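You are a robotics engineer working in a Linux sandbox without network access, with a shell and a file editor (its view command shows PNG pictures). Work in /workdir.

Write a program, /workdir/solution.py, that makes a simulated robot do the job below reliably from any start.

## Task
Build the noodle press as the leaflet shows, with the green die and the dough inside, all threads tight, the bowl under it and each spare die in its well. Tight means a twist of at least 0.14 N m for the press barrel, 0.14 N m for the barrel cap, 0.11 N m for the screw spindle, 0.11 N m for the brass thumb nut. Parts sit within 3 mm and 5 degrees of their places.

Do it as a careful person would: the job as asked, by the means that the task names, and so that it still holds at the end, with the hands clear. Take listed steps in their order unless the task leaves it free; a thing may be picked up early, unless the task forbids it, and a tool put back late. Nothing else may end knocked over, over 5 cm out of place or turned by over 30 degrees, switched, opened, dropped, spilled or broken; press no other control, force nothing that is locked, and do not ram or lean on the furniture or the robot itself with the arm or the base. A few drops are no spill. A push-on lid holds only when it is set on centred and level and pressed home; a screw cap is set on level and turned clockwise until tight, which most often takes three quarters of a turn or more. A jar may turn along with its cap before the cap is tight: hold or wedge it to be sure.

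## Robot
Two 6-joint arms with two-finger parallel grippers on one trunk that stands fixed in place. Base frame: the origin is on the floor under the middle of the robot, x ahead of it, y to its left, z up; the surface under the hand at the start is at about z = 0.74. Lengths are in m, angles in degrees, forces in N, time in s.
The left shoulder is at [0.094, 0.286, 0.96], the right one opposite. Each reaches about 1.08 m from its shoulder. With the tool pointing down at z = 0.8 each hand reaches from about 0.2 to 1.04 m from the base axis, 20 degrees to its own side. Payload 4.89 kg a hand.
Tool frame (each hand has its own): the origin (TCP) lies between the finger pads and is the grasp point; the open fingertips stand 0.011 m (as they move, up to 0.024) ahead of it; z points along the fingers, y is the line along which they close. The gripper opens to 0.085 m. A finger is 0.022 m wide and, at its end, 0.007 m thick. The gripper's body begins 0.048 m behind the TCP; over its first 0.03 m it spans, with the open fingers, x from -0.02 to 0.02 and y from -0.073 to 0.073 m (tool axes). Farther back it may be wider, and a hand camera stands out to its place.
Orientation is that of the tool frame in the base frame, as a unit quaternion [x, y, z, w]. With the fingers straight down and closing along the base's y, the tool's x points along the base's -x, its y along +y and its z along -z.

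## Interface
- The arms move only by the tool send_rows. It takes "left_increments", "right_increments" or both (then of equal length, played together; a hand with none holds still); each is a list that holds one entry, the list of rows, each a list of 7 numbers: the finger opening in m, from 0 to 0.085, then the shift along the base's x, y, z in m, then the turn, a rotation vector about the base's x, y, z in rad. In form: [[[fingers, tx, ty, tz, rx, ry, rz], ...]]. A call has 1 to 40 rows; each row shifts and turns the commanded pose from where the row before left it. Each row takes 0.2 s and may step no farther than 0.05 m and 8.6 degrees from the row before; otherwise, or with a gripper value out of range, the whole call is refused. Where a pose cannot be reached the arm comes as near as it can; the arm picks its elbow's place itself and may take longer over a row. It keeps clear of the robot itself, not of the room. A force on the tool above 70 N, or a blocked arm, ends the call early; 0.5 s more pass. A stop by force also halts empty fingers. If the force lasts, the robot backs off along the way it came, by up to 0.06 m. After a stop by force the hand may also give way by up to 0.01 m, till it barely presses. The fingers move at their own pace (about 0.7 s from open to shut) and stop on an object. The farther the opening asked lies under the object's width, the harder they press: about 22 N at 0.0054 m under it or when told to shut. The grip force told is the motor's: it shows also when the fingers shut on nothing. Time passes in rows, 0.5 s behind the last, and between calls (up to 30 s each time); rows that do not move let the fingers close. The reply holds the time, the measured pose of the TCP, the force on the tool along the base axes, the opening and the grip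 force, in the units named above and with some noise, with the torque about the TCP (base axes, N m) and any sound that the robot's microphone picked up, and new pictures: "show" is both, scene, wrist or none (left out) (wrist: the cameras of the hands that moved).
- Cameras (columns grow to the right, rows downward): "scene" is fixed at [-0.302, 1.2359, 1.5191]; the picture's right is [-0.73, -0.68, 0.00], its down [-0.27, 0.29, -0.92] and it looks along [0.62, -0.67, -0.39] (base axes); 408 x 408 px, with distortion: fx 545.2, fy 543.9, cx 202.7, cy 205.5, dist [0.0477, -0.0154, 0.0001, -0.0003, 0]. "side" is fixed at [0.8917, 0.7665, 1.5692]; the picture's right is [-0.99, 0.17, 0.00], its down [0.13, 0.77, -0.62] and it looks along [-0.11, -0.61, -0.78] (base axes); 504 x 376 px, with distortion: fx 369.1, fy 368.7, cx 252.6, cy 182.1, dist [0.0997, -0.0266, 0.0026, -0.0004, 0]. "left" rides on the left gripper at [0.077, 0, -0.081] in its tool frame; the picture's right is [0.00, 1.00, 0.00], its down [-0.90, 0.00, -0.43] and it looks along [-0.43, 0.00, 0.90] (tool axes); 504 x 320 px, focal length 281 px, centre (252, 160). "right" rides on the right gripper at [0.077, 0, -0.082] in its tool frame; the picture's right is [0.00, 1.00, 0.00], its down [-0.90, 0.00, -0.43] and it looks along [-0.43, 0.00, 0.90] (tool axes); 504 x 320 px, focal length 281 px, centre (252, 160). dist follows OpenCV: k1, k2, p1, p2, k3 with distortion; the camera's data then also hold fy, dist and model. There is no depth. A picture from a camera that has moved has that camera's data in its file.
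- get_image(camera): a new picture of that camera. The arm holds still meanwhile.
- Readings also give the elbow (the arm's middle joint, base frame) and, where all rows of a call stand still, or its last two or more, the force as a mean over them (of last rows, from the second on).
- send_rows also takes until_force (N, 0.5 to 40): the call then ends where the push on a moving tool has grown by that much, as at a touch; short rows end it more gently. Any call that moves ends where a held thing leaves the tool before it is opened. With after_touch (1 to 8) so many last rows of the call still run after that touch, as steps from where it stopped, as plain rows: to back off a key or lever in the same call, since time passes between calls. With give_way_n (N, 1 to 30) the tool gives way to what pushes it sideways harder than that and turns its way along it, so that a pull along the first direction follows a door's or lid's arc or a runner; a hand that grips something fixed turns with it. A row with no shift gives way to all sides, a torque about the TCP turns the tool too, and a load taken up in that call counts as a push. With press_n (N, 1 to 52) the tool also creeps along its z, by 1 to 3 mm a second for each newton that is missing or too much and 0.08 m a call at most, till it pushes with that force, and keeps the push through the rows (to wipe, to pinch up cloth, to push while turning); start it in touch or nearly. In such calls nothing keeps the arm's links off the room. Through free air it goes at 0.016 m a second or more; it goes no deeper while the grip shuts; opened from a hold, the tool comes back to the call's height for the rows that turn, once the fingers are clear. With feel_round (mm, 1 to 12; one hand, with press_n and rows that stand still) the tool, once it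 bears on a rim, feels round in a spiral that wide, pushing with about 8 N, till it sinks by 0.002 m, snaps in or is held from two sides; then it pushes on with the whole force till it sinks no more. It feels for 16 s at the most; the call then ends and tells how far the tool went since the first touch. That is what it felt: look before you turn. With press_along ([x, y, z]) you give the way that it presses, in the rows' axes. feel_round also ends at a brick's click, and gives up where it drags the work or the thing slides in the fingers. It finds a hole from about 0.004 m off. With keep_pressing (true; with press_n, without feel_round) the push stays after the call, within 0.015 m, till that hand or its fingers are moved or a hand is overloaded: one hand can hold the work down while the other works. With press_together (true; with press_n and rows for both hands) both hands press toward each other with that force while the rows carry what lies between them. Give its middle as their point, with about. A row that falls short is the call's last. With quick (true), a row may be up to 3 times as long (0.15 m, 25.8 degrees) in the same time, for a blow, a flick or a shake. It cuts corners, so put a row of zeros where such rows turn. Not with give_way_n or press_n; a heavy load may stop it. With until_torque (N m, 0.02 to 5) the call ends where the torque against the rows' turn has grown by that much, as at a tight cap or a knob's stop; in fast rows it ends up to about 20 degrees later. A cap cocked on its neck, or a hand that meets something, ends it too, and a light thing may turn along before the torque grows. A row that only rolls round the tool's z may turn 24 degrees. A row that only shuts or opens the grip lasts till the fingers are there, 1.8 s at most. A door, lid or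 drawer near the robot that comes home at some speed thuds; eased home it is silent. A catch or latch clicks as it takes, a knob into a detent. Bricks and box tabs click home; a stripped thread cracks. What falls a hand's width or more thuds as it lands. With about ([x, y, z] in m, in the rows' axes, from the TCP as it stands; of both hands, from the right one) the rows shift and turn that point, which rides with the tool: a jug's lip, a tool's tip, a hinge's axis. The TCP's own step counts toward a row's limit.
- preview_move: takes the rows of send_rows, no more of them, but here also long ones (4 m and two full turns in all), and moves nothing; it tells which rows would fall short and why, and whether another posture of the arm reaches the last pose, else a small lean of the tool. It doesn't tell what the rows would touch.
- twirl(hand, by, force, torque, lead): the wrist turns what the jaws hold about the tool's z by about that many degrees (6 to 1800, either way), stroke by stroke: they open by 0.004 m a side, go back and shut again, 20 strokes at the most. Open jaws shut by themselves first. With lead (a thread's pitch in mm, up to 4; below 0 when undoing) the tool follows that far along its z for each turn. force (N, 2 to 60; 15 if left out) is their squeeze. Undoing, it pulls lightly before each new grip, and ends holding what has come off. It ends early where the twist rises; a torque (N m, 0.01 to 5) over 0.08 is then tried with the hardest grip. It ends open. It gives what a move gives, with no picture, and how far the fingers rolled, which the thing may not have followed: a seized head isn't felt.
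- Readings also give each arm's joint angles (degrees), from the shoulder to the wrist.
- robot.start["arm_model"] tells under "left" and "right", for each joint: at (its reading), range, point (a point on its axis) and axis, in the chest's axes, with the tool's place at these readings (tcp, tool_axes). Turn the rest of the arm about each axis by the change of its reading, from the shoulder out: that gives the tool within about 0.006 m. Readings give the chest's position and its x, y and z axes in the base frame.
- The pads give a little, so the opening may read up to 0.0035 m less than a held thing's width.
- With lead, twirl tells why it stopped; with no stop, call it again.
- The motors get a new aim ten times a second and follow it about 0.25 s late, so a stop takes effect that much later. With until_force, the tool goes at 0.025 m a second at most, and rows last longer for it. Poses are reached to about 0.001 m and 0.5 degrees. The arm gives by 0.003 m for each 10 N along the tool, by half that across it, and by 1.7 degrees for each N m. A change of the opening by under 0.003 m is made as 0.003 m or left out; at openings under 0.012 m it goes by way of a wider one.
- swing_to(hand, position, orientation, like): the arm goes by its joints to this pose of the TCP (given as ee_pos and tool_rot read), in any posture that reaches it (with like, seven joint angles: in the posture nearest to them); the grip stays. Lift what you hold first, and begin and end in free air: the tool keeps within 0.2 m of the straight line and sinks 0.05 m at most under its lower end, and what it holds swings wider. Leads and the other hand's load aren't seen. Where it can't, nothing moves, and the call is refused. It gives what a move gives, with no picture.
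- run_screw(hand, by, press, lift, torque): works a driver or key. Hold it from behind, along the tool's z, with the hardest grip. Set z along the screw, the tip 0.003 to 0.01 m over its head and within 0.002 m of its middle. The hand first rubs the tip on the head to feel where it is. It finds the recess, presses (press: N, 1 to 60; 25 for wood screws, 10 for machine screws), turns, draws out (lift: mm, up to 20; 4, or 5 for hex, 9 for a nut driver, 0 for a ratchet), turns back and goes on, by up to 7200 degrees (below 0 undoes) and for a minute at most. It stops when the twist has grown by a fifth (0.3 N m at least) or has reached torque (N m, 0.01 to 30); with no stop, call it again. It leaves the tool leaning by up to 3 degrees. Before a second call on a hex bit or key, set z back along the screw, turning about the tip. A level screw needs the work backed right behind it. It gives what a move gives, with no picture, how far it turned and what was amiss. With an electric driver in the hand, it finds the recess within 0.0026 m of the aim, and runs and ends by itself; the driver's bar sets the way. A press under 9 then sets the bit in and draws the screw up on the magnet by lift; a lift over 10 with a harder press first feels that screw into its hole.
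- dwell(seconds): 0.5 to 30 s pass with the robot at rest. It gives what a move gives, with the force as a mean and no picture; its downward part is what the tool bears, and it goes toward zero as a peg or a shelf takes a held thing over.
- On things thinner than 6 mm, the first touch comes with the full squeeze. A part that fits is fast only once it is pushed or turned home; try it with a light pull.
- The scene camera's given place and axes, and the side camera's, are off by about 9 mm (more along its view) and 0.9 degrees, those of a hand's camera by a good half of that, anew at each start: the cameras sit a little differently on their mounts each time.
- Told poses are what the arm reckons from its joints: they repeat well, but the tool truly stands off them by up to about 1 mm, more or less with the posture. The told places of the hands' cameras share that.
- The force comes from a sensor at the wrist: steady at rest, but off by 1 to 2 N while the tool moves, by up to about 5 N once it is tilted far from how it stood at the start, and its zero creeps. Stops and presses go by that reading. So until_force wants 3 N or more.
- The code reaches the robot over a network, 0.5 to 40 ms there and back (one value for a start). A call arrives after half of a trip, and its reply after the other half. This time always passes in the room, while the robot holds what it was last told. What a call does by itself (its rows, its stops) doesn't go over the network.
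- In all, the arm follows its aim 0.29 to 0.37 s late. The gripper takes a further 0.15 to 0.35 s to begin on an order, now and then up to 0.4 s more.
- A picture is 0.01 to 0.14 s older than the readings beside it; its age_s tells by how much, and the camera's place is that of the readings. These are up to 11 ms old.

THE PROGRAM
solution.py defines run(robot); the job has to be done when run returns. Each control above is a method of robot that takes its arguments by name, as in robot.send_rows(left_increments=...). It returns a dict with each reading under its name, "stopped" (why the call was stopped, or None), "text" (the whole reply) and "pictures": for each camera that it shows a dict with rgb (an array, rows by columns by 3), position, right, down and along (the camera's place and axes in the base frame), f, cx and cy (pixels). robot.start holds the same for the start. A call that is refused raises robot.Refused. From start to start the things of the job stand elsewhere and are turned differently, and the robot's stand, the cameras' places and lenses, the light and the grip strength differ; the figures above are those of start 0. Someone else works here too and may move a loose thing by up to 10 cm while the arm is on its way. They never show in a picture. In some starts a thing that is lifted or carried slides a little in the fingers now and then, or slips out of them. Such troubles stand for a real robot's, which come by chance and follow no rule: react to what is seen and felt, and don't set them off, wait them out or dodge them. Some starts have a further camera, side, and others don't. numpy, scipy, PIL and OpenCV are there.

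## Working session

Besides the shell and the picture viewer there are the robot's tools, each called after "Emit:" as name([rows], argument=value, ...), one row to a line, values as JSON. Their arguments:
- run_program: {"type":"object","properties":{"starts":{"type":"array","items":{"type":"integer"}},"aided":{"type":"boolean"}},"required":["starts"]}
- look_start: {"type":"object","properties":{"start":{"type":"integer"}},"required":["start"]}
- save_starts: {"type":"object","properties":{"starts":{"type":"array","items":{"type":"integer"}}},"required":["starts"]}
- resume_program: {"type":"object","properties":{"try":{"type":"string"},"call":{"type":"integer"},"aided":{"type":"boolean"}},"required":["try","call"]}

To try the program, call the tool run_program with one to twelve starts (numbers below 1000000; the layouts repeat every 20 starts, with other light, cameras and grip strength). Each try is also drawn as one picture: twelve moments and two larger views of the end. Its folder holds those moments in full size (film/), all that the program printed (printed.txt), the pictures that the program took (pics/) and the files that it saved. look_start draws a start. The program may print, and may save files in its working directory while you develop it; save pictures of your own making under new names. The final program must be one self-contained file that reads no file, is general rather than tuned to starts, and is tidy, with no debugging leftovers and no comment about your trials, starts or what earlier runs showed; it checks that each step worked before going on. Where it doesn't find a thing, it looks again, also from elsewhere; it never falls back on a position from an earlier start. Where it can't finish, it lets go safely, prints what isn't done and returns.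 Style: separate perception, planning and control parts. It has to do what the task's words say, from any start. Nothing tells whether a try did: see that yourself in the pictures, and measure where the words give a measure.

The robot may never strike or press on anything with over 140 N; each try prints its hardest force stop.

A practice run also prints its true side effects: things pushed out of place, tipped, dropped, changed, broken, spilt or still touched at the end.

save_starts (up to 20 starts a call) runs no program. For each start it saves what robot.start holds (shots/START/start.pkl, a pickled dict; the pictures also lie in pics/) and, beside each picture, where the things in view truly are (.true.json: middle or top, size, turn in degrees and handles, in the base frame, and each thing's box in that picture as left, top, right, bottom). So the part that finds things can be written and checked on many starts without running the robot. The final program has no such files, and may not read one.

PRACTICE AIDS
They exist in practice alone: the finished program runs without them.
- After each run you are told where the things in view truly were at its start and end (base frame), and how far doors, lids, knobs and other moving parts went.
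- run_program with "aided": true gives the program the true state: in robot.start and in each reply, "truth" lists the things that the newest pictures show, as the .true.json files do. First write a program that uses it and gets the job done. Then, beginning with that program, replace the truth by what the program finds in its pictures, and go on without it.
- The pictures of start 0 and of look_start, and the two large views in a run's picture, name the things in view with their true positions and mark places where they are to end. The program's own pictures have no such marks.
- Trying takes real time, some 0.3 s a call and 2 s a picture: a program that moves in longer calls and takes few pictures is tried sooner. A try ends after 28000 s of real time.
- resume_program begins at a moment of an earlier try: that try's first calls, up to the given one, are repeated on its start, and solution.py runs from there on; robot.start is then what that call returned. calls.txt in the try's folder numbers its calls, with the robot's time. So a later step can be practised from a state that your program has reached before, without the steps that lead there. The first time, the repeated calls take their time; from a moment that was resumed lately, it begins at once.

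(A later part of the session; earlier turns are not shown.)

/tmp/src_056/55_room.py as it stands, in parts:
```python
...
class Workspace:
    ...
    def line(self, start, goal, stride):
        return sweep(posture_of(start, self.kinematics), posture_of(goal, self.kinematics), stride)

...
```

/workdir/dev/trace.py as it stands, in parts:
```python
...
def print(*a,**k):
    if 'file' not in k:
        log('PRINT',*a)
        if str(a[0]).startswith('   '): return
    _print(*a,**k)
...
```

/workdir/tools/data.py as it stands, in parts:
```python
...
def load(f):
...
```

```bash
cd /workdir; cat src/75_lookout.py; cat src/90_job.py
```

```text
# ----------------------------------------------------------------------------
# Control: moving the cameras and keeping the scene up to date
# ----------------------------------------------------------------------------
class Lookout:
    FOUND = 0.40            # the score from which a search has found a thing
    FOUND_AGAIN = 0.20      # the same for one that it finds just where it was known to be
    CONFIRMED = 0.50        # the support from which a part is where it was expected
    STAND_CONFIRMED = 0.44  # the same for the stand, on which parts cast shadows
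    SEEN_HOME = 0.42        # the same for a part in its place, which the press half hides
    UNMOVED = 0.40          # the same for a thing that is only seen in passing
    LENIENCY = 0.04         # how much less is asked each time that a look is repeated after a search
    SURVEY = [(0.42, 0.12, None), (0.42, 0.44, None), (0.68, 0.44, None), (0.68, 0.13, None),
              (0.90, 0.12, 160), (0.90, 0.42, 160)]
    SURVEY_VARIATIONS = [(0.0, 0.41), (0.05, 0.41), (-0.03, 0.35), (0.09, 0.35), (0.02, 0.30)]     # offset, height
    ROUND_THE_STAND = [(135, -20, -0.05, 0.05), (135, 0, 0, 0), (45, 0, 0, 0), (0, 20, -0.08, 0.02),
                       (-45, 0, 0, 0), (-90, 0, -0.07, 0.06), (-135, 0, 0, 0)]

    def __init__(self, arms, scene):
        self.arms, self.scene = arms, scene
        self.variations = itertools.cycle(self.SURVEY_VARIATIONS)

    def views_from(self, arm, choices):
        """One picture from each list of tool poses, taken at the first pose that the arm can get to."""
        self.arms.use(arm.space)
        views = []
        for tools in choices:
            tool = next(filter(arm.can_stand_at, tools), None)
            if tool is not None:
                arm.travel(tool)
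                views.append(arm.picture(past_load=True))
        return views

    def picture(self, arm):
        if arm.load:
            self.scene.put(arm.load.thing, arm.pose @ arm.load.in_hand)
        return arm.picture()

    def survey(self):
        """Pictures of the whole table from above, each arm taking its own half, from other places each time."""
        (offset, height), views = next(self.variations), []
        for arm in self.arms.in_turn():
            choices, space = [], arm.space
            for x, y, back in self.SURVEY:
                eye = np.array([x - offset, (y - offset) * space.sign, self.scene.table + height])
                axes = (tool_axes(space.kinematics.outward(eye - [0.1, 0, 0]) + back * space.sign, -22) if back
                        else tool_axes(0, -15))
                choices.append([pose(eye + rise * UP - axes @ CAMERA_AT, axes)
                                for rise in np.arange(0, 0.48 - height, 0.03)])
            views += self.views_from(arm, choices)
        return views

    def begin(self):
        """Finds the stand and the leaflet, calibrates both cameras on the stand, then finds the loose things."""
        scene, views = self.scene, []
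        for arm in self.arms.both:
            arm.set_jaws(FULLY_OPEN)
        self.arms.use(self.arms.both[0].space)
        for _ in range(3):
            views += self.survey()
            for arm in self.arms.both:
                arm.camera.learn_wood([view for view in views if view.camera is arm.camera])
            scene.top = table_top(views, scene.table)
            if self.spot(views, STAND):
                break
        else:
            raise Mishap('the stand is nowhere to be seen')
        self.spot(views, LEAFLET)
        for arm in self.arms.in_turn():
            self.calibrate(arm)
        if LEAFLET in scene.places:
            scene.put(LEAFLET, locate(views, LEAFLET, scene.places[LEAFLET], scene, Leeway(0.012, 2.0)).place)
        for thing in LOOSE_THINGS:
            if not self.spot(views, thing, ('lying' if thing in LIE_AT_FIRST else 'upright',)):
                scene.lost[thing] = []

    def calibrate(self, arm):
        kinematics = arm.space.kinematics
        for _ in range(4):
            over = self.scene.on_stand((-20, 0), 160)[:3, 3]
            spoke = (over - kinematics.base) * [1, 1, 0]
            over -= unit(spoke) * max(0.0, np.linalg.norm(spoke) - 0.85)
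            views = self.views_from(arm, [[pose(over + out * unit(spoke) + rise * UP,
                                                tool_axes(kinematics.outward(over) + yaw * arm.space.sign, lean))]
                                          for yaw, lean, out, rise in self.ROUND_THE_STAND])
            place, supports = calibrate(arm.camera, views, self.scene)
            if len(supports) >= 4 and min(supports) > 0.55:
                self.scene.put(STAND, place)
                arm.camera.calibrated = True
                return
            arm.camera.mount = np.eye(4)
            self.scene.lose(STAND)
            self.find(STAND)
        raise Mishap(f'the {arm.side} camera could not be calibrated')

    def spot(self, views, thing, postures=None):
        """Searches the pictures for a thing on the table. Returns whether it was found."""
        if thing is LEAFLET:
            return self.enter(views, thing, find_leaflet(views, self.scene))
        return self.enter(views, thing, max(search(views, thing, self.scene, postures or thing.postures)))

    def enter(self, views, thing, find):
        """Enters a find in the scene, if it is good enough. Returns whether it was."""
        known = self.scene.places.get(thing)
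        unmoved = known is not None and find.place is not None and separation(known, find.place) < 3 * MM
        if find.score < (self.FOUND_AGAIN if unmoved else self.FOUND):
            return False
        on_table = raised(find.place, self.scene.table - find.place[2, 3])
        self.scene.put(thing, on_table if thing is STAND else find.place)
        if thing is SPINDLE and not is_tilted(find.place):
            self.scene.put(HOLDER, locate(views, HOLDER, on_table, self.scene, Leeway(1 * MM, 45)).place)
        return True

    def singles_out(self, views, thing, least, tried):
        """Looks closely at the untried places that the pictures suggest for a part, until it is found at one."""
        scene = self.scene
        if not thing.width or self.arms.out.load:
            return self.spot(views, thing)
        finds = [find for ground in (None, STAND) for find in search(views, thing, scene, thing.postures, ground)]
        for find in sorted(finds, reverse=True):
            if find.score > least and len(tried) < 8 and all(level_distance(find.place, old) > 0.015 for old in tried):
                tried.append(find.place)
                if self.finds_about(find.place, thing, views):
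                    return True
        return False

    def finds_about(self, guess, thing, views=()):
        """Looks closely from three sides whether a lost part is about this place, in any attitude."""
        scene = self.scene
        middle, scene.places[thing] = thing.middle(guess), guess
        close = self.views_of(middle, 0.14 + 2.2 * thing.shape.radius, 30, (0, 120, -120))
        far, _ = best_views(views, [view.free for view in views], thing, scene.places.pop(thing), 1)
        return self.enter(far + close, thing, examine(far + close, thing, scene, middle))

    def face(self, point, distance, slant, yaw):
        """Brings a camera to look at a point. Returns its arm, or None where neither can."""
        for arm in self.arms.in_turn():
            tool = next(filter(arm.can_stand_at, arm.space.vantages(point, distance, slant, yaw)), None)
            if tool is not None:
                self.arms.use(arm.space).travel(tool)
                return arm
        return None

    def views_of(self, point, distance, slant, yaws):
        return [arm.picture(past_load=True) for yaw in yaws if (arm := self.face(point, distance, slant, yaw))]

    def find(self, thing):
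        """Looks for a lost thing: on the press if it was there, where else it has been, and then everywhere."""
        scene, points, views, tried = self.scene, self.scene.lost[thing], [], []
        step = next((step for step in STEPS if step.thing not in scene.mounted), STEPS[-1])
        due = step.thing is thing
        was_there = due and any(level_distance(pose(point), step.place(scene)) < 0.02 for point in points)
        if was_there and self.finds_on_press(step):
            return True
        for yaw, point in itertools.product((0, 120), points):
            views += self.views_of(np.array([*point[:2], scene.table]), 0.36, 0, [yaw])
            if views and self.singles_out(views, thing, 0.25, tried):
                return True
        for _ in range(2):
            views += self.survey()
            for other in [other for other in scene.lost if other is not thing]:
                self.spot(views, other)
            if self.singles_out(views, thing, 0.1, tried):
                return True
        return (due and self.finds_on_press(step)) or self.spot(views, thing)

    def finds_on_press(self, step):
        """Looks whether a lost part is caught askew on its way in, is in its place, or is just short of it."""
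        scene, points = self.scene, self.scene.lost[step.thing]
        if self.finds_about(scene.places[STAND] @ step.spot(step.touch), step.thing):
            return True
        scene.put(step.thing, step.place(scene))
        if self.sees_home(step) or step.thing not in scene.lost:
            return True
        scene.lost[step.thing] = points
        return False

    def find_lost(self, *needed):
        """Finds all that has gone astray. A thing that is not needed is given up after one search."""
        for thing in set(needed) - set(self.scene.places):
            self.scene.lost.setdefault(thing, [])
        while self.scene.lost:
            thing = STAND if STAND in self.scene.lost else next(iter(self.scene.lost))
            if not self.find(thing):
                if thing is STAND or thing in needed:
                    self.scene.lose(STAND)      # it may have moved, with the thing on it
                    raise Mishap(f'the {thing.name} is nowhere to be seen')
                del self.scene.lost[thing]

    def look(self, arm, target=None, doubtful=None, repeats=0):
        """Takes a picture, measures the target in it, and notes which of the things in view have gone."""
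        scene, view, leniency = self.scene, self.picture(arm), repeats * self.LENIENCY
        for thing, place in list(scene.places.items()):
            if thing in (*scene.mounted, *scene.lost, doubtful, arm.load and arm.load.thing):
                continue
            if thing is target or self.in_plain_view(view, thing, place):
                sighting = locate([view], thing, place, scene, resting_leeway(thing, place, 6 * MM))
                needed = self.STAND_CONFIRMED if thing is STAND else self.CONFIRMED
                if sighting.seen and sighting.support < (needed if thing is target else self.UNMOVED) - leniency:
                    scene.lose(thing)
                elif thing is target and sighting.seen > 0.13:
                    scene.put(thing, sighting.place)
        return view

    def in_plain_view(self, view, thing, place):
        ray = thing.middle(place) - view.eye
        return (np.linalg.norm(ray) < 0.4 and angle_between(ray, -UP) < 55
                and Outline(view, thing, place, self.scene).seen > (0.45 if thing is STAND else 0.7))

    def sees_home(self, step):
        """Measures from up to three sides whether a part is in its place. If not, notes where it is instead."""
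        scene, thing = self.scene, step.thing
        best = Sighting(None, 0.0, 0.0)
        for yaw in (None, 0, 120, -120):
            arm = self.arms.out if yaw is None else self.face(*step.vantage(scene), yaw)
            view = arm and self.look(arm, STAND, thing)
            if STAND in scene.lost:
                self.find_lost()
            elif view:
                home = step.place(scene)
                sighting = locate([view], thing, home, scene, step.leeway)
                if colour_fill(view, thing, sighting.place, scene) < step.fill:     # an empty place has edges, too
                    continue
                if sighting.support > self.SEEN_HOME and sighting.seen > 0.2 and step.accepts(home, sighting.place):
                    scene.put(thing, pose(home[:3, 3], sighting.place[:3, :3]))
                    return True
                best = max(best, sighting, key=lambda s: s.support * min(s.seen, 0.4))
        if best.support > self.CONFIRMED:
            scene.put(thing, best.place)
        else:
            scene.lose(thing)
        return False


# ----------------------------------------------------------------------------
# The job: every step is done, checked, and tried anew if it went wrong
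# ----------------------------------------------------------------------------
class Job:
    TABLE = 0.74
    ATTEMPTS = 12

    def __init__(self, robot):
        self.scene = Scene(self.TABLE)
        self.arms = Arms(robot, self.scene)
        self.lookout = Lookout(self.arms, self.scene)
        planner = Planner(self.scene, [arm.space for arm in self.arms.both])
        self.fitter = Fitter(self.arms, self.scene, planner, self.lookout)

    def build(self):
        """Follows the leaflet, then checks once more the parts that nothing holds in their places."""
        self.insist(self.lookout.begin)
        for step in STEPS:
            self.insist(self.do, step)
        for step in STEPS:
            if step.thing in (*SPARE_DIES, BOWL):
                self.scene.mounted.remove(step.thing)
                self.insist(self.do, step)

    def insist(self, action, *arguments):
        """Tries until an action succeeds. Where it keeps failing, the stand may have been moved unnoticed."""
        for attempt in range(self.ATTEMPTS):
            try:
                self.fitter.free_hands()
                if attempt % 3 == 2:
                    self.scene.doubt_stand()
                return action(*arguments)
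            except Mishap as mishap:
                print(f'Trouble: {mishap}')
                with contextlib.suppress(Mishap):
                    self.fitter.recover(mishap)
        raise Mishap('the trouble persists')

    def do(self, step):
        """Fits a part, unless it is in its place already. Only one inside the barrel is taken on sight alone."""
        self.lookout.find_lost(step.thing)
        settled = step.thing in self.fitter.fast or step.fitting == 'feed'
        if not (settled and step.is_near_home(self.scene) and self.lookout.sees_home(step)):
            self.fitter.fit(step)
            if not self.lookout.sees_home(step):
                raise Mishap(f'the {step.thing.name} is not seen in its place')
        self.scene.mounted.append(step.thing)

    def finish(self):
        """Leaves both hands empty and clear of the press."""
        for action in (self.fitter.free_hands, self.fitter.lay_down, lambda: self.arms.park(self.arms.out)):
            with contextlib.suppress(Mishap):
                action()


def run(robot):
    job = Job(robot)
    try:
        job.build()
    except Exception as error:
        print(f'Giving up: {error}')
    job.finish()
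    undone = [step.thing.name for step in STEPS if step.thing not in job.scene.mounted]
    print('Not done: ' + ', '.join(undone) if undone else 'The noodle press is built.')
```

```bash
cd /workdir; cat src/40_search.py; cat src/25_catalogue.py
```

```text
# ----------------------------------------------------------------------------
# Perception: searching the table for a thing
# ----------------------------------------------------------------------------
MAP_CELL = 3 * MM
MAP_CORNER = np.array([0.2, -0.75])
MAP_SIZE = (350, 500)


def resting_pose(thing, posture, yaw=0.0):
    """How a thing rests on a level surface at z = 0, its middle over the origin. The spindle stands in its holder."""
    foot = HOLDER_FLOOR if thing is SPINDLE else 0.0
    tilt, height = {'upright': (0, foot), 'flipped': (180, thing.height), 'lying': thing.lying}[posture]
    place = pose(height * UP, turn('z', yaw) @ turn('y', tilt))
    return shifted(place, -apply(place, thing.mark.middle) * [1, 1, 0])


def unexplained(view, thing, scene, ground=None):
    """The pixels that show neither the fingers nor a known thing other than this one and its ground."""
    mask, ground = np.zeros_like(view.free), ground or (HOLDER if thing is SPINDLE else None)
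    for shape, place in scene.others(thing):
        if not (ground and shape is ground.shape):
            mask |= view.silhouette(shape.hulls, place)
    return view.free & (1 - grown(mask, 1))


def colour_map(views, masks, colours, height):
    """How much every cell of a level plane shows the colours, as a mean over the views."""
    total, weight = np.zeros((2, *MAP_SIZE[::-1]), np.float32)
    cells = np.array([[MAP_CELL, 0, MAP_CORNER[0]], [0, MAP_CELL, MAP_CORNER[1]], [0, 0, height], [0, 0, 1]])
    for view, mask in zip(views, masks):
        lens = np.array([[view.focal, 0, view.centre[0]], [0, view.focal, view.centre[1]], [0, 0, 1]])
        to_pixels = lens @ (inverse(view.pose) @ cells)[:3]
        trust = mask * view.steepness ** 6 * (view.steepness > 0.5)
        ahead = (np.arange(MAP_SIZE[0]) * to_pixels[2, 0] + np.arange(MAP_SIZE[1])[:, None] * to_pixels[2, 1]
                 + to_pixels[2, 2]) > 0
        for layer, source in ((total, trust * view.share(colours)), (weight, trust)):
            layer += ahead * cv2.warpPerspective(source, to_pixels, MAP_SIZE,
                                                 flags=cv2.INTER_LINEAR | cv2.WARP_INVERSE_MAP)
    return total / (weight + 0.002)


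def table_top(views, height):
    """The cells of the map that lie on the table: the hull of the largest wooden area."""
    wood = (colour_map(views, [view.free for view in views], ('wood',), height) > 0.6).astype(np.uint8)
    _, labels, areas, _ = cv2.connectedComponentsWithStats(cv2.erode(wood, np.ones((5, 5), np.uint8)))
    top = np.zeros_like(wood)
    paint(top, np.argwhere(labels == 1 + areas[1:, cv2.CC_STAT_AREA].argmax())[:, ::-1])
    return top


def footprint_kernel(points):
    """Weights that reward a colour on the points' footprint and count against it just outside."""
    reach = int(np.abs(points[:, :2]).max() / MAP_CELL) + 6
    inside = np.zeros((2 * reach + 1,) * 2, np.uint8)
    columns, rows = np.round(points[:, :2] / MAP_CELL).astype(int).T + reach
    inside[rows, columns] = 1
    inside = cv2.morphologyEx(inside, cv2.MORPH_CLOSE, np.ones((3, 3), np.uint8))
    ring = grown(inside, 4) - grown(inside, 1)
    return (inside / inside.sum() - 0.7 * ring / ring.sum()).astype(np.float32)


def candidates(views, masks, thing, posture, level, region):
    """The places at which the colours in the views suggest the thing, the likeliest first."""
    mark = thing.mark
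    period = 360 if posture == 'lying' else thing.period
    spacing = 6 if mark.radius > 0.1 else 12
    rests = [raised(resting_pose(thing, posture, yaw), level) for yaw in np.arange(0, max(period, 1), spacing)]
    height = np.percentile(apply(rests[0], mark.filling)[:, 2], 70)
    colour = colour_map(views, masks, thing.colours, height)
    fits = np.array([cv2.filter2D(colour, -1, footprint_kernel(apply(rest, mark.filling)),
                                  borderType=cv2.BORDER_REPLICATE) for rest in rests])
    best = fits.max(axis=0) * region
    while best.max() > 0.18:
        row, column = np.unravel_index(best.argmax(), best.shape)
        cv2.circle(best, (int(column), int(row)), int(0.5 * thing.shape.radius / MAP_CELL) + 2, 0, -1)
        yield shifted(rests[fits[:, row, column].argmax()], [*(MAP_CORNER + MAP_CELL * np.array([column, row])), 0])


def colour_agreement(views, masks, thing, place, scene):
    """How well the thing's colours fill its outline at this place, less how far they spill over it."""
    inner, outer = [np.zeros(0)], [np.zeros(1)]
    for view, mask in zip(views, masks):
        for rider, relative in scene.group(thing)[1:]:
            mask = mask & (1 - view.silhouette(rider.hulls, place @ relative))
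        share = view.share(thing.colours)
        cells = view.cells(view.project(apply(place, thing.mark.filling)))
        inner.append(share[cells][mask[cells] > 0])
        silhouette = view.silhouette(thing.shape.hulls, place)
        outer.append(share[(grown(silhouette, 6) > grown(silhouette, 2)) & (mask > 0)])
    inner, outer = np.concatenate(inner), np.concatenate(outer)
    return float(inner.mean() - 1.5 * outer.mean()) if len(inner) else 0.0


def colour_fill(view, thing, place, scene):
    """The share of the thing's colours in the pixels that would show it at this place, past all other things."""
    points = apply(place, thing.shape.filling[::11])
    points = points[view.shows(points)]
    for screen, at in scene.others(thing):
        points = points[~screen.hides(apply(inverse(at), points), apply(inverse(at), view.eye))]
    return float(view.share(thing.colours)[view.cells(view.project(points))].sum() / max(len(points), 1))


def best_views(views, masks, thing, place, count):
    """The views that show the most of a thing from nearest by."""
    points = apply(place, thing.mark.filling[::7])
    worth = [mask[view.cells(view.project(points))].mean() ** 2 / np.linalg.norm(thing.middle(place) - view.eye) ** 2
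             for view, mask in zip(views, masks)]
    chosen = [i for i in np.argsort(worth)[::-1][:count] if worth[i] > 0.2 * max(worth)]
    return [views[i] for i in chosen], [masks[i] for i in chosen]


def level_of(ground, scene):
    """The height of the table or, given the stand, of its board, and the cells of the map that it covers."""
    if ground is None:
        return scene.table, cv2.erode(scene.top, np.ones((11, 11), np.uint8), borderValue=0)
    corners, region = apply(scene.places[ground], ground.shape.hulls[0]), np.zeros_like(scene.top)
    paint(region, (corners[:, :2] - MAP_CORNER) / MAP_CELL)
    return corners[:, 2].max(), region


@dataclass(order=True)
class Find:
    """A place at which a thing may be, and how much its colours and edges speak for it."""
    score: float = 0.0
    place: np.ndarray = field(default=None, compare=False)


def judge(views, masks, thing, guess, scene):
    """Fits a thing that rests on a level near a guess. Once measured, the stand is not tried the other way round."""
    calibrated = all(view.camera.calibrated for view in views)
    measured = thing is STAND and calibrated
    views, masks = best_views(views, masks, thing, guess, 3 if calibrated else 1)
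    if not views or (measured and guess[:3, 0] @ scene.places[STAND][:3, 0] < 0):
        return Find(0.0, guess)
    turning = 45 if thing.period == 90 else 12 if thing.period or is_tilted(guess) else 0
    leeway = Leeway(max(0.009, 0.16 * thing.shape.radius), turning, lift=0.0005 if calibrated else 0.012)
    sighting = locate(views, thing, guess, scene, leeway)
    colour = colour_agreement(views, masks, thing, sighting.place, scene)
    return Find(sighting.support * max(colour, 0) * min(1.0, sighting.seen / (0.25 if measured else 0.5)),
                sighting.place)


def search(views, thing, scene, postures, ground=None):
    """All that the pictures suggest of a thing that rests on the table or on the stand's board."""
    masks = [unexplained(view, thing, scene, ground) for view in views]
    finds = [Find()]
    for posture in postures:
        for rank, place in zip(range(12), candidates(views, masks, thing, posture, *level_of(ground, scene))):
            if rank >= 4 and max(finds).score > 0.45:
                break
            for yaw in (0, 180) if posture == 'lying' or thing.period == 360 else (0,):
                guess = turned_about(place, apply(place, thing.mark.middle), turn('z', yaw))
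                finds.append(judge(views, masks, thing, guess, scene))
    return finds


def attitudes(thing):
    """Rotations that cover the ways in which a thing can lean, closer together for a large one."""
    spacing = min(18.0, np.degrees(9 * MM / thing.shape.radius))
    for tilt in np.linspace(0, thing.steepest, round(thing.steepest / spacing) + 1):
        for yaw in np.linspace(0, 360, int(360 * np.sin(np.radians(tilt)) / spacing) + 1, endpoint=False):
            for spin in np.arange(0, max(thing.period, 1), 15):
                yield turn('z', yaw) @ turn('y', tilt) @ turn('z', spin - yaw)


def leaning_guesses(views, thing, scene, near):
    """For every attitude, the place near a point at which the outline gathers the most votes."""
    across = steps(7 * MM + thing.shape.radius / 4, 3 * MM)
    shifts = lattice(across, across, np.arange(-21, 31, 3) * MM)
    for rotation in attitudes(thing):
        guess = pose(near - rotation @ thing.shape.middle, rotation)
        if outlines := outlines_of(views, thing, guess, scene):
            votes = sum(outline.votes(guess, shifts) for outline in outlines)
            length = sum(outline.weights.sum() for outline in outlines)
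            yield Find(votes.max() / length ** 0.75, shifted(guess, shifts[votes.argmax()]))


def refine(views, masks, thing, guess, scene, leeway):
    """Fits a thing to close views. These tell more by their edges than by their colours."""
    for _ in range(3):
        sighting = locate(views, thing, guess, scene, leeway)
        guess = sighting.place
    colour = colour_agreement(views, masks, thing, guess, scene)
    return Find(sighting.support * np.sqrt(max(colour, 0)) * min(1.0, sighting.seen / 0.5), guess)


def examine(views, thing, scene, near):
    """Fits a thing near a point in any attitude. It is taken to rest on a level if that fits nearly as well."""
    masks = [unexplained(view, thing, scene, scene.ground_at(near)) for view in views]
    guesses = sorted(leaning_guesses(views, thing, scene, near), reverse=True)[:8]
    if not guesses:
        return Find()
    free = Leeway(2 * MM, 5, lift=2 * MM, tilt=8)
    leaning = max(refine(views, masks, thing, guess.place, scene, free) for guess in guesses)
    middle, yaw = thing.middle(leaning.place), bearing(leaning.place[:3, 0 if thing.period else 2])
    level = level_of(scene.ground_at(middle), scene)[0]
    rests = [shifted(resting_pose(thing, posture, yaw + turned), [*middle[:2], level])
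             for posture in thing.postures for turned in ((0, 180) if posture == 'lying' else (0,))]
    resting = max(refine(views, masks, thing, rest, scene, resting_leeway(thing, rest, 4 * MM)) for rest in rests)
    return resting if resting.score > 0.75 * leaning.score else leaning


def find_leaflet(views, scene):
    """The leaflet faces the robot: it is a wide block that is not wood, with wood before it and at its sides."""
    masks = [unexplained(view, LEAFLET, scene) for view in views]
    wood = colour_map(views, masks, ('wood',), scene.table)
    other = colour_map(views, masks, [colour for colour in HUES if colour != 'wood'], scene.table) * scene.top
    across, cell = steps(0.2, 0.01), MAP_CELL
    areas = [(other, lattice(across, np.arange(0.005, 0.09, 0.01))),
             (wood, lattice(across, np.arange(-0.035, 0, 0.01))),
             (wood, lattice([-0.24, -0.22, 0.22, 0.24], [-0.005, 0.005, 0.015]))]
    guess, best = None, 0.0
    for yaw in -90 + steps(45, 3):
        fit = 0
        for colour, points in areas:
            kernel = np.zeros((171, 171), np.float32)
            columns, rows = np.round(points @ turn('z', yaw)[:2, :2].T / cell).astype(int).T + 85
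            kernel[rows, columns] = 1 / len(points)
            fit = fit + cv2.filter2D(colour, -1, kernel, borderType=cv2.BORDER_CONSTANT) / len(areas)
        if fit.max() > best:
            row, column = np.unravel_index(fit.argmax(), fit.shape)
            guess, best = pose([*(MAP_CORNER + cell * np.array([column, row])), scene.table], turn('z', yaw)), fit.max()
    return Find(float(best) - 0.4, locate(views, LEAFLET, guess, scene, Leeway(0.03, 4.0)).place)


# ----------------------------------------------------------------------------
# The catalogue: the things on the table, each in a frame with its foot at z = 0
# ----------------------------------------------------------------------------
@dataclass(eq=False)
class Thing:
    name: str
    shape: Shape
    colours: tuple
    period: float = 0.0     # the turn about z that brings it onto itself; 0 for a round thing
    width: float = 0.0      # between the fingers
    tips: float = 0.0       # height of the fingertips' ends when it is held from above
    waists: tuple = ()      # the width and the height, in millimetres, of each band that the fingers can take
    lying: tuple = ()       # tilt of its axis and height of its origin when it lies on its side
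    flips: bool = False     # whether it can also rest upside down, and differs then
    steepest: float = 180   # the greatest tilt in which it is looked for
    soft: bool = False      # whether a firm grip would spoil it
    mark: Shape = None      # the part that shows its colours, where that is not the whole

    def __post_init__(self):
        self.mark = self.mark or self.shape

    @property
    def height(self):
        return self.shape.corners[:, 2].max()

    @property
    def postures(self):
        return ('upright',) + ('lying',) * bool(self.lying) + ('flipped',) * self.flips

    def middle(self, place):
        return apply(place, self.shape.middle)


def die(name, colour):
    shape = Shape([Turned([(0, 0), (21, 0), (21, 11), (20, 12), (0, 12)])],
                  [Circle(20.6, 11.4), Circle(20.7, 0.6, 0.4), Flank((21, 1), (21, 11))])
    return Thing(name, shape, (colour,), width=42 * MM, tips=6 * MM, waists=((42, 9),), lying=(90, 21 * MM),
                 steepest=90)


def spoke_edges(angle):
    return [Line(turn('z', angle) @ [15, side, 9.5], turn('z', angle) @ [35, side, 9.5], 0.6) for side in (-3.6, 3.6)]


COLLAR_AT = (-35, 0)
HOLDER_FLOOR = 5 * MM
WELLS_AT = {'orange die': (98, 0), 'blue die': (98, 60), 'white die': (98, -60)}

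STAND = Thing('stand', Shape(
    [Block((-135, -95, 0), (135, 95, 20)), Block((-115, -30, 80), (45, 30, 86)),
     Block((-115, -30, 20), (-109, 30, 80)), Block((39, -30, 20), (45, 30, 80)),
     Turned([(18, 86), (24.3, 86), (24.3, 100), (21.5, 100), (21.5, 97), (18, 97)], COLLAR_AT),
     Block((-77.5, 36, 20), (-70.5, 43, 34)), Block((0.5, 36, 20), (7.5, 43, 34))],
    [*rectangle((-135, -95), (135, 95), 20, corner=12), *rectangle((-115, -30), (45, 30), 86),
     Circle(24.3, 100, at=COLLAR_AT), Circle(18, 97, 0.5, COLLAR_AT),
     *(Circle(22, 20, 0.7, at) for at in WELLS_AT.values())]), ('brown', 'red', 'orange'), period=360)
LEAFLET = Thing('leaflet', Shape(
    [Block((-210, 0, 0), (210, 3, 304), turn('x', -29.2)), Block((-210, 0, 0), (210, 193, 3)),
     Block((-210, 187, -32), (210, 190, 236), turn('x', 9.6))],
    [Line((-205, 0, 1), (0, 0, 1)), Line((0, 0, 1), (205, 0, 1)), Line((-205, 148, 265), (205, 148, 265), 0.3),
     *(Line((x, 2, 4), (x, 100, 179)) for x in (-210, 210))]), ('pale',), period=360)
HOLDER = Thing('spindle holder', Shape(
    [Block((-35, -35, 0), (35, 35, 30))],
    [*rectangle((-35, -35), (35, 35), 30, 0.5, corner=6), Circle(6.8, 30, 2.0)]), ('dark',), period=90,
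    mark=Shape([Turned([(0, 28), (6.5, 28), (6.5, 30), (0, 30)])]))
SAUCER = Thing('saucer', Shape([Turned([(0, 0), (37.5, 0), (37.5, 6), (0, 6)])], [Circle(37.5, 4)]), ('mint',))

GREEN_DIE, ORANGE_DIE = die('green die', 'green'), die('orange die', 'orange')
BLUE_DIE, WHITE_DIE = die('blue die', 'blue'), die('white die', 'pale')
BOWL = Thing('bowl', Shape(
    [Turned([(0, 0), (47.6, 0), (55.5, 43), (54, 44), (52.6, 43), (45.5, 3), (0, 3)])],
    [Circle(55.5, 42.4), Circle(52.7, 43), Circle(47.6, 0.6, 0.3), Flank((48.5, 3), (54.5, 39), 0.5)]),
    ('pale',), width=4 * MM, steepest=30)
BARREL = Thing('barrel', Shape(
    [Turned([(26, 0), (29.8, 0), (29.8, 24), (21.8, 24), (21.8, 92), (18.7, 92), (18.7, 20), (26, 20)])],
    [Circle(29.2, 0), Circle(29.3, 24), Circle(26.2, 0, 0.5), Circle(18.6, 91.6), Circle(21.7, 91.7),
     Flank((29.8, 1), (29.8, 23)), Flank((21.8, 26), (21.8, 90), 1.5)]),
    ('pale',), width=44 * MM, tips=62 * MM, waists=((44, 50),), lying=(96.8, 32.4 * MM), flips=True)
DOUGH = Thing('dough', Shape(
    [Turned([(0, 0), (14, 0), (17.2, 4), (17.2, 38), (14, 42), (0, 42)])],
    [Brow(16.2, 40.3, 1.5), Circle(16.2, 1.7, 0.4), Flank((17.2, 5), (17.2, 37))]),
    ('pale',), width=34.5 * MM, tips=27 * MM, waists=((34.5, 24),), lying=(90, 17.2 * MM), steepest=90, soft=True)
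PISTON = Thing('piston', Shape(
    [Turned([(0, 0), (18.4, 0), (18.4, 12), (7, 12), (7, 28), (0, 28)])],
    [Circle(18.3, 11.7), Circle(6.6, 27.7), Circle(18.3, 0.4, 0.4), Flank((18.3, 1), (18.3, 11)),
     Flank((7, 13), (7, 27))]),
    ('brass',), width=14 * MM, tips=17 * MM, waists=((14, 23), (36.8, 7)), lying=(90, 18.4 * MM))
CAP = Thing('cap', Shape(
    [Turned([(24, 0), (28.8, 0), (28.8, 18), (12.1, 18), (12.1, 28), (7.8, 28), (6, 26), (6, 14), (24, 14)])],
    [Circle(28.4, 17.9), Circle(12.1, 27.9), Circle(6, 26.5), Circle(28.5, 0.3, 0.3), Circle(24, 0, 0.5),
     Flank((28.7, 1), (28.7, 17)), Flank((12.1, 19), (12.1, 27), 0.5)]),
    ('pale',), width=57.5 * MM, tips=4 * MM, waists=((57.5, 12),), lying=(90, 28.8 * MM), flips=True)
SPINDLE = Thing('spindle', Shape(
    [Turned([(0, 0), (5.4, 0), (5.4, 54), (13.8, 54), (13.8, 66.5), (6.5, 66.5), (6.5, 78), (3.8, 78), (3.8, 92),
             (0, 92)])],
    [Circle(13.2, 54.2), Circle(13.2, 66.4), Circle(4.5, 0.3), Circle(2.5, 91.6, 0.5), Flank((5.2, 3), (5.2, 52)),
     Flank((13.6, 55), (13.6, 65.5), 2.0), Flank((3.8, 80), (3.8, 90))]),
    ('pale',), width=27.5 * MM, tips=53 * MM, waists=((27.5, 60),), lying=(82, 5.5 * MM))
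WHEEL = Thing('wheel', Shape(
    [Turned([(36.5, 0), (45, 0), (45, 9), (43, 12), (38.5, 12), (36.5, 9)]),
     Turned([(0, 0), (13.2, 0), (13.2, 12), (0, 12)]),
     Block((-37, -3.5, 2), (37, 3.5, 9.5)), Block((-3.5, -37, 2), (3.5, 37, 9.5))],
    [Circle(45, 8.5, 0.6), Circle(13.2, 11.8), *rectangle((-5.8, -5.8), (5.8, 5.8), 11.8, 2.0),
     *(edge for angle in range(0, 360, 90) for edge in spoke_edges(angle))]),
    ('red',), period=90, width=32.5 * MM, tips=2 * MM, steepest=30)
NUT = Thing('thumb nut', Shape(
    [Turned([(0, 0), (8.2, 0), (8.2, 6), (12.9, 6), (12.9, 17), (12, 18), (0, 18)])],
    [Circle(12.3, 17.5), Circle(12.7, 6, 0.6), Circle(8.2, 0, 0.3), Flank((12.8, 7), (12.8, 17))]),
    ('brass',), width=25.5 * MM, tips=7 * MM, waists=((25.5, 13), (25.5, 7.5)), lying=(90, 12.9 * MM), flips=True)

SPARE_DIES = (ORANGE_DIE, BLUE_DIE, WHITE_DIE)
LIE_AT_FIRST = (BARREL, SPINDLE)
LOOSE_THINGS = (BOWL, WHEEL, SAUCER, BARREL, CAP, GREEN_DIE, *SPARE_DIES, DOUGH, SPINDLE, PISTON, NUT, HOLDER)

FULLY_OPEN = 0.085
CAMERA_AT = np.array([0.077, 0.0, -0.081])
CAMERA_ALONG = unit([-0.43, 0.0, 0.90])


def fingertip_reach(opening):
    """How far the fingertips stand ahead of the TCP: the fingers swing on links as they close."""
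    return float(np.sqrt(0.057 ** 2 - (opening / 2 - 0.0053) ** 2) - 0.0325)


def finger_pieces(opening):
    """A finger's pad, its back and its links: half their width along x and their outline in y and z, in millimetres."""
    half, tip = opening / 2 / MM, fingertip_reach(opening) / MM
    knuckle = (62 + half * 0.2, -64 - half * 0.5)
    return [(11, [(half, tip), (half + 7, tip), (half + 7, tip - 38), (half, tip - 38)]),
            (8, [(half + 7, tip - 2), (half + 13, tip - 9), (half + 14, tip - 38), (half + 7, tip - 38)]),
            (19, [(half + 2, tip - 39), (half + 28, tip - 42), (half + 28, tip - 54), (half + 2, tip - 52)]),
            (19, [(half + 2, tip - 45), (half + 14, tip - 45), (20, -84), (6, -84)]),
            (14, [(half + 18, tip - 50), (half + 30, tip - 45), knuckle, (knuckle[0] - 12, knuckle[1] - 8)])]


def finger_hulls(opening):
    """Convex pieces of both fingers in the tool frame, as corner points."""
    return [np.array([(x, side * y, z) for x in (-depth, depth) for y, z in outline]) * MM
            for side in (-1, 1) for depth, outline in finger_pieces(opening)]
```

View /workdir/runs/060_start303/film.png

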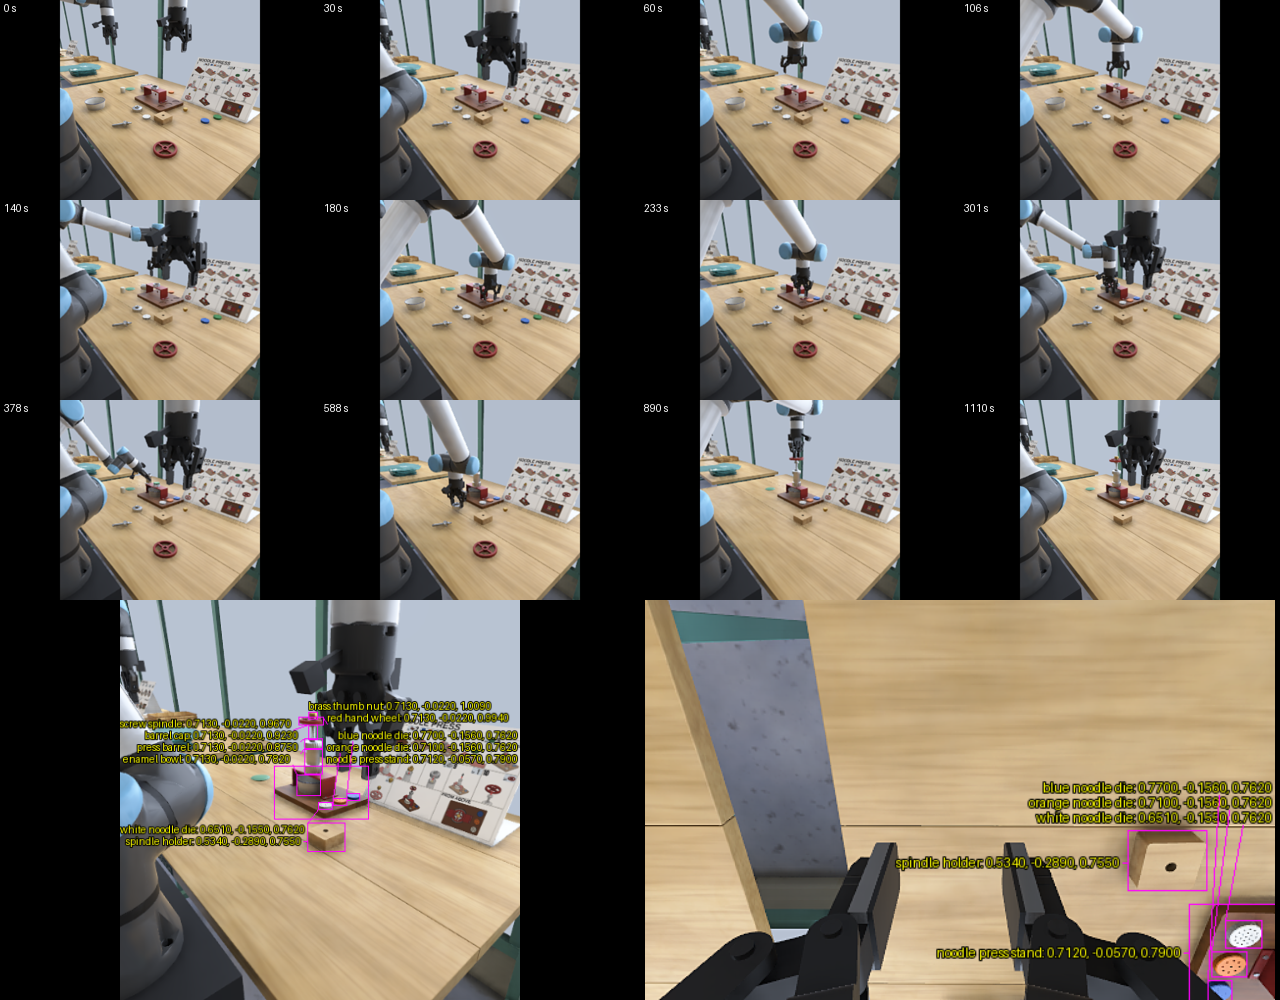

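View /workdir/runs/060_start293/film.png

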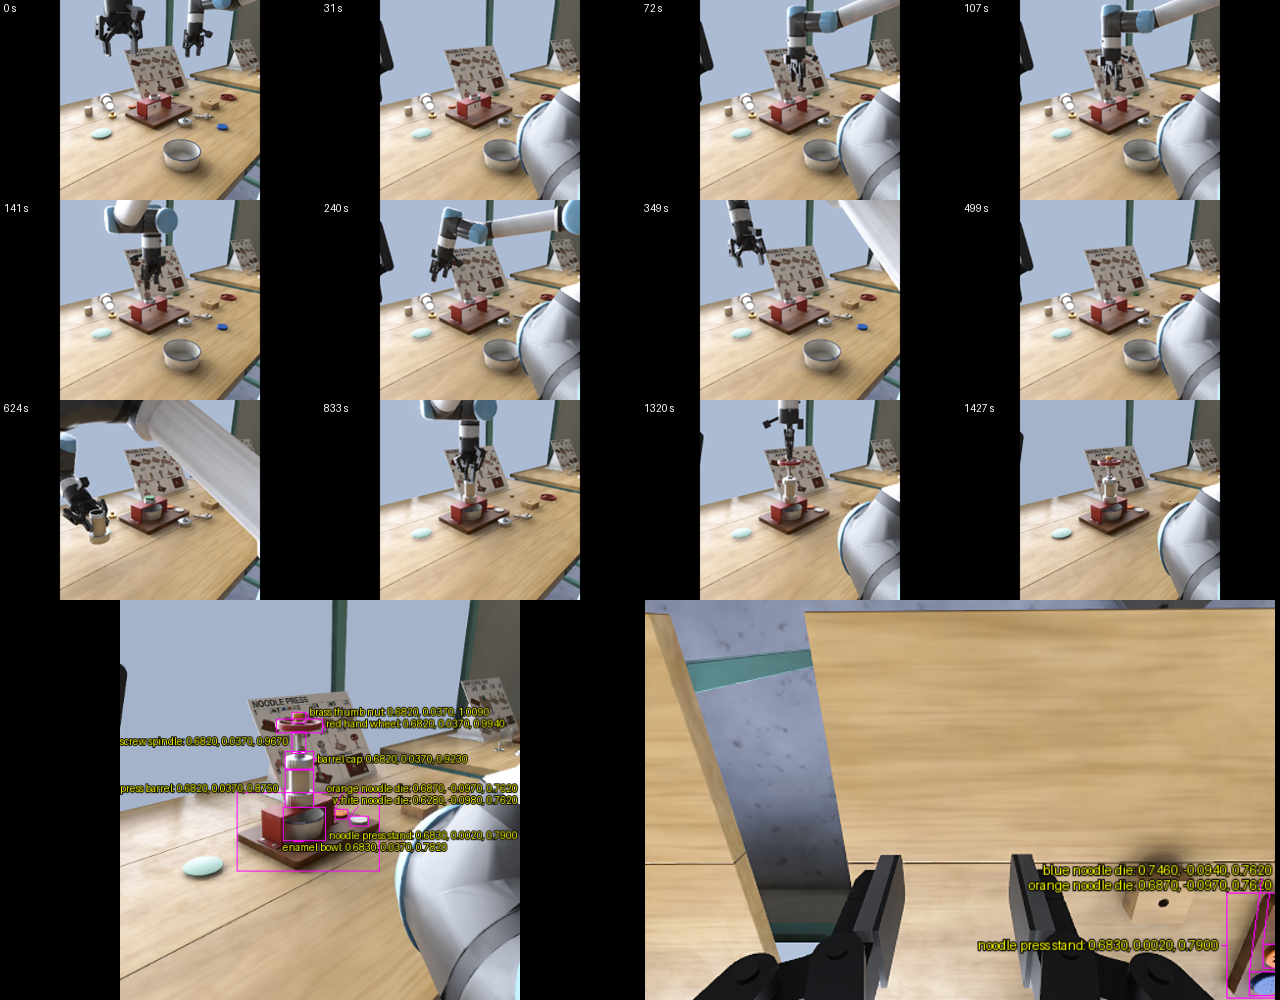

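```bash
cd /workdir; ls runs/060_start303/film runs/060_start303/pics | head -40; ls runs/060_start303/pics | wc -l; head -30 runs/060_start303/calls.txt | cut -c1-200; cat tools/pics.py | head -40
```

```text
runs/060_start303/film:
00_0s.png
01_30s.png
02_60s.png
03_106s.png
04_140s.png
05_180s.png
06_233s.png
07_301s.png
08_378s.png
09_588s.png
10_890s.png
11_1110s.png

runs/060_start303/pics:
000_left.json
000_left.png
000_right.json
000_right.png
000_scene.json
000_scene.png
000_side.json
000_side.png
006_left.json
006_left.png
008_left.json
008_left.png
011_left.json
011_left.png
013_left.json
013_left.png
016_left.json
016_left.png
018_left.json
018_left.png
022_right.json
022_right.png
025_right.json
025_right.png
027_right.json
198
1 1.6 s send_rows
2 3.2 s send_rows
3 6.0 s send_rows
4 7.8 s send_rows
5 7.8 s get_image
6 10.7 s send_rows
7 10.7 s get_image
8 13.1 s send_rows
9 13.1 s get_image
10 15.7 s send_rows
11 15.7 s get_image
12 21.5 s send_rows
13 21.6 s get_image
14 24.2 s send_rows
15 24.2 s get_image
16 30.4 s send_rows
17 33.6 s send_rows
18 33.6 s get_image
19 36.5 s send_rows
20 36.5 s get_image
21 38.9 s send_rows
22 38.9 s get_image
23 41.5 s send_rows
24 41.5 s get_image
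25 47.4 s send_rows
26 47.4 s get_image
27 50.0 s send_rows
28 50.0 s get_image
29 60.5 s send_rows
30 60.5 s get_image
# usage: pics.py RUNDIR call call ... -> view/a.png (crops of the program's pictures at those calls)
import sys,glob,os,cv2,numpy as np
d=sys.argv[1]; calls=[int(l.split()[0]) for l in open(d+'/calls.txt') if 'get_image' in l]
files=[f for f in sorted(glob.glob(d+'/pics/*.png'),key=lambda f:int(os.path.basename(f).split('_')[0])) if not os.path.basename(f).startswith('000')]
F=dict(zip(calls,files)); ims=[]
for c in map(int,sys.argv[2:]):
    im=cv2.imread(F[c]); cv2.putText(im,str(c),(4,16),0,.6,(0,0,255),2); ims.append(im)
while len(ims)%3: ims.append(np.zeros_like(ims[0]))
cv2.imwrite('/workdir/view/a.png',np.vstack([np.hstack(ims[i:i+3]) for i in range(0,len(ims),3)]))
```

```bash
cd /workdir; cat > /tmp/when.py <<'EOF'
import sys,glob,os,json,cv2,numpy as np
for d in ('runs/060_start303','runs/060_start293'):
    L=[l.split() for l in open(d+'/calls.txt')]
    calls=[(int(l[0]),float(l[1])) for l in L if 'get_image' in l]
    files=[f for f in sorted(glob.glob(d+'/pics/*.png'),key=lambda f:int(os.path.basename(f).split('_')[0])) if not os.path.basename(f).startswith('000')]
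    print(d)
    for (c,t),f in zip(calls,files):
        if 85<t<175:
            j=json.load(open(f[:-4]+'.json'))
            print(c,t,os.path.basename(f),np.round(j.get('position'),3))
EOF
python3 /tmp/when.py
```

```text
runs/060_start303
46 94.3 058_right.png [ 0.686 -0.024  1.052]
48 96.2 060_right.png [0.744 0.03  0.981]
50 99.8 063_right.png [ 0.643 -0.008  0.981]
52 102.9 065_right.png [ 0.548 -0.114  0.969]
54 106.0 068_right.png [ 0.678 -0.109  0.98 ]
56 108.5 070_right.png [ 0.678 -0.147  1.041]
58 110.9 072_right.png [ 0.782 -0.072  0.981]
61 123.7 076_left.png [ 0.686 -0.05   1.053]
63 125.5 079_left.png [ 0.738 -0.108  0.982]
65 129.2 081_left.png [ 0.64  -0.062  0.982]
67 132.2 084_left.png [0.555 0.052 0.97 ]
69 135.2 086_left.png [0.687 0.036 0.981]
71 137.7 088_left.png [0.688 0.073 1.042]
73 140.2 091_left.png [ 0.785 -0.011  0.981]
76 157.9 095_right.png [ 0.788 -0.031  0.908]
80 164.2 100_right.png [ 0.788 -0.032  0.849]
85 173.8 106_right.png [ 0.672 -0.22   0.883]
runs/060_start293
46 95.2 058_right.png [0.657 0.037 1.053]
48 97.0 060_right.png [0.708 0.096 0.98 ]
50 100.7 063_right.png [0.611 0.05  0.981]
52 103.8 065_right.png [ 0.528 -0.065  0.97 ]
54 106.9 068_right.png [ 0.656 -0.048  0.981]
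56 109.4 070_right.png [ 0.659 -0.086  1.04 ]
58 111.9 072_right.png [ 0.756 -0.002  0.981]
61 124.5 076_left.png [0.658 0.009 1.053]
63 126.4 079_left.png [ 0.712 -0.048  0.982]
65 130.1 081_left.png [ 0.613 -0.007  0.982]
67 133.2 084_left.png [0.523 0.103 0.97 ]
69 136.3 086_left.png [0.653 0.094 0.982]
71 138.7 088_left.png [0.654 0.132 1.041]
73 141.2 091_left.png [0.755 0.053 0.982]
75 156.1 094_left.png [0.371 0.071 1.151]
77 159.0 096_left.png [0.371 0.391 1.151]
79 161.5 098_left.png [0.631 0.39  1.15 ]
81 164.2 100_left.png [0.631 0.081 1.151]
83 170.1 103_left.png [0.85  0.072 1.151]
85 172.7 105_left.png [0.85  0.371 1.151]
```

```bash
cd /workdir; python3 - <<'EOF'
import cv2,numpy as np,glob
rows=[]
for d in ('runs/060_start303','runs/060_start293'):
    fs=sorted(glob.glob(d+'/film/*.png'))
    ims=[]
    for f in (fs[0],fs[3],fs[4],fs[5],fs[-1]):
        im=cv2.imread(f); h,w=im.shape[:2]
        c=im[int(h*.36):int(h*.72),int(w*.26):int(w*.72)]
        c=cv2.resize(c,(300,235),interpolation=cv2.INTER_CUBIC)
        for x in range(0,300,50): cv2.line(c,(x,0),(x,235),(255,255,0),1)
        cv2.putText(c,d[-3:]+' '+f.split('_')[-1][:-4],(4,16),0,.6,(0,0,255),2); ims.append(c)
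    rows.append(np.hstack(ims))
cv2.imwrite('view/stand_shift.png',np.vstack(rows))
EOF
```

```text
(no output)
```

View /workdir/view/stand_shift.png

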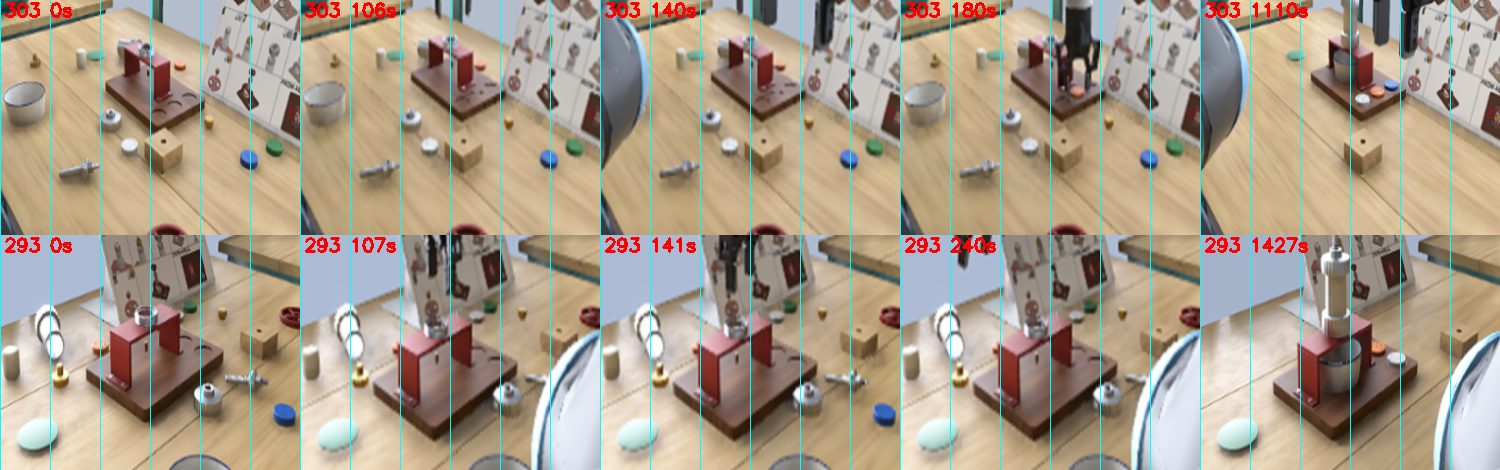

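```bash
cd /workdir; python3 - <<'EOF'
import cv2,numpy as np,glob,json,os
rows=[]
for d in ('runs/060_start303','runs/060_start293'):
    fs=sorted(glob.glob(d+'/film/*.png'))
    ims=[]
    for f in fs[:4]:
        im=cv2.imread(f); h,w=im.shape[:2]
        c=im[int(h*.36):int(h*.72),int(w*.26):int(w*.72)]
        c=cv2.resize(c,(300,235),interpolation=cv2.INTER_CUBIC)
        for x in range(0,300,50): cv2.line(c,(x,0),(x,235),(255,255,0),1)
        cv2.putText(c,d[-3:]+' '+f.split('_')[-1][:-4],(4,16),0,.6,(0,0,255),2); ims.append(c)
    rows.append(np.hstack(ims))
    L=[l.split() for l in open(d+'/calls.txt')]
    calls=[(int(l[0]),float(l[1])) for l in L if 'get_image' in l]
    files=[f for f in sorted(glob.glob(d+'/pics/*.png'),key=lambda f:int(os.path.basename(f).split('_')[0])) if not os.path.basename(f).startswith('000')]
    print(d,[(t,round(json.load(open(f[:-4]+'.json'))['position'][2],2)) for (c,t),f in zip(calls,files) if t<100])
cv2.imwrite('view/stand_shift2.png',np.vstack(rows))
EOF
```

```text
runs/060_start303 [(7.8, 1.15), (10.7, 1.15), (13.1, 1.15), (15.7, 1.15), (21.6, 1.15), (24.2, 1.15), (33.6, 1.15), (36.5, 1.15), (38.9, 1.15), (41.5, 1.15), (47.4, 1.15), (50.0, 1.15), (60.5, 1.05), (62.4, 0.98), (66.0, 0.98), (69.1, 0.97), (72.2, 0.98), (74.6, 1.04), (77.1, 0.98), (84.8, 1.1), (94.3, 1.05), (96.2, 0.98), (99.8, 0.98)]
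runs/060_start293 [(8.6, 1.15), (11.5, 1.15), (14.0, 1.15), (16.6, 1.15), (22.5, 1.15), (25.2, 1.15), (34.7, 1.15), (37.6, 1.15), (40.0, 1.15), (42.7, 1.15), (48.6, 1.15), (51.2, 1.15), (60.1, 1.05), (62.0, 0.98), (65.7, 0.98), (68.8, 0.97), (71.9, 0.98), (74.4, 1.04), (76.9, 0.98), (83.8, 1.1), (95.2, 1.05), (97.0, 0.98)]
```

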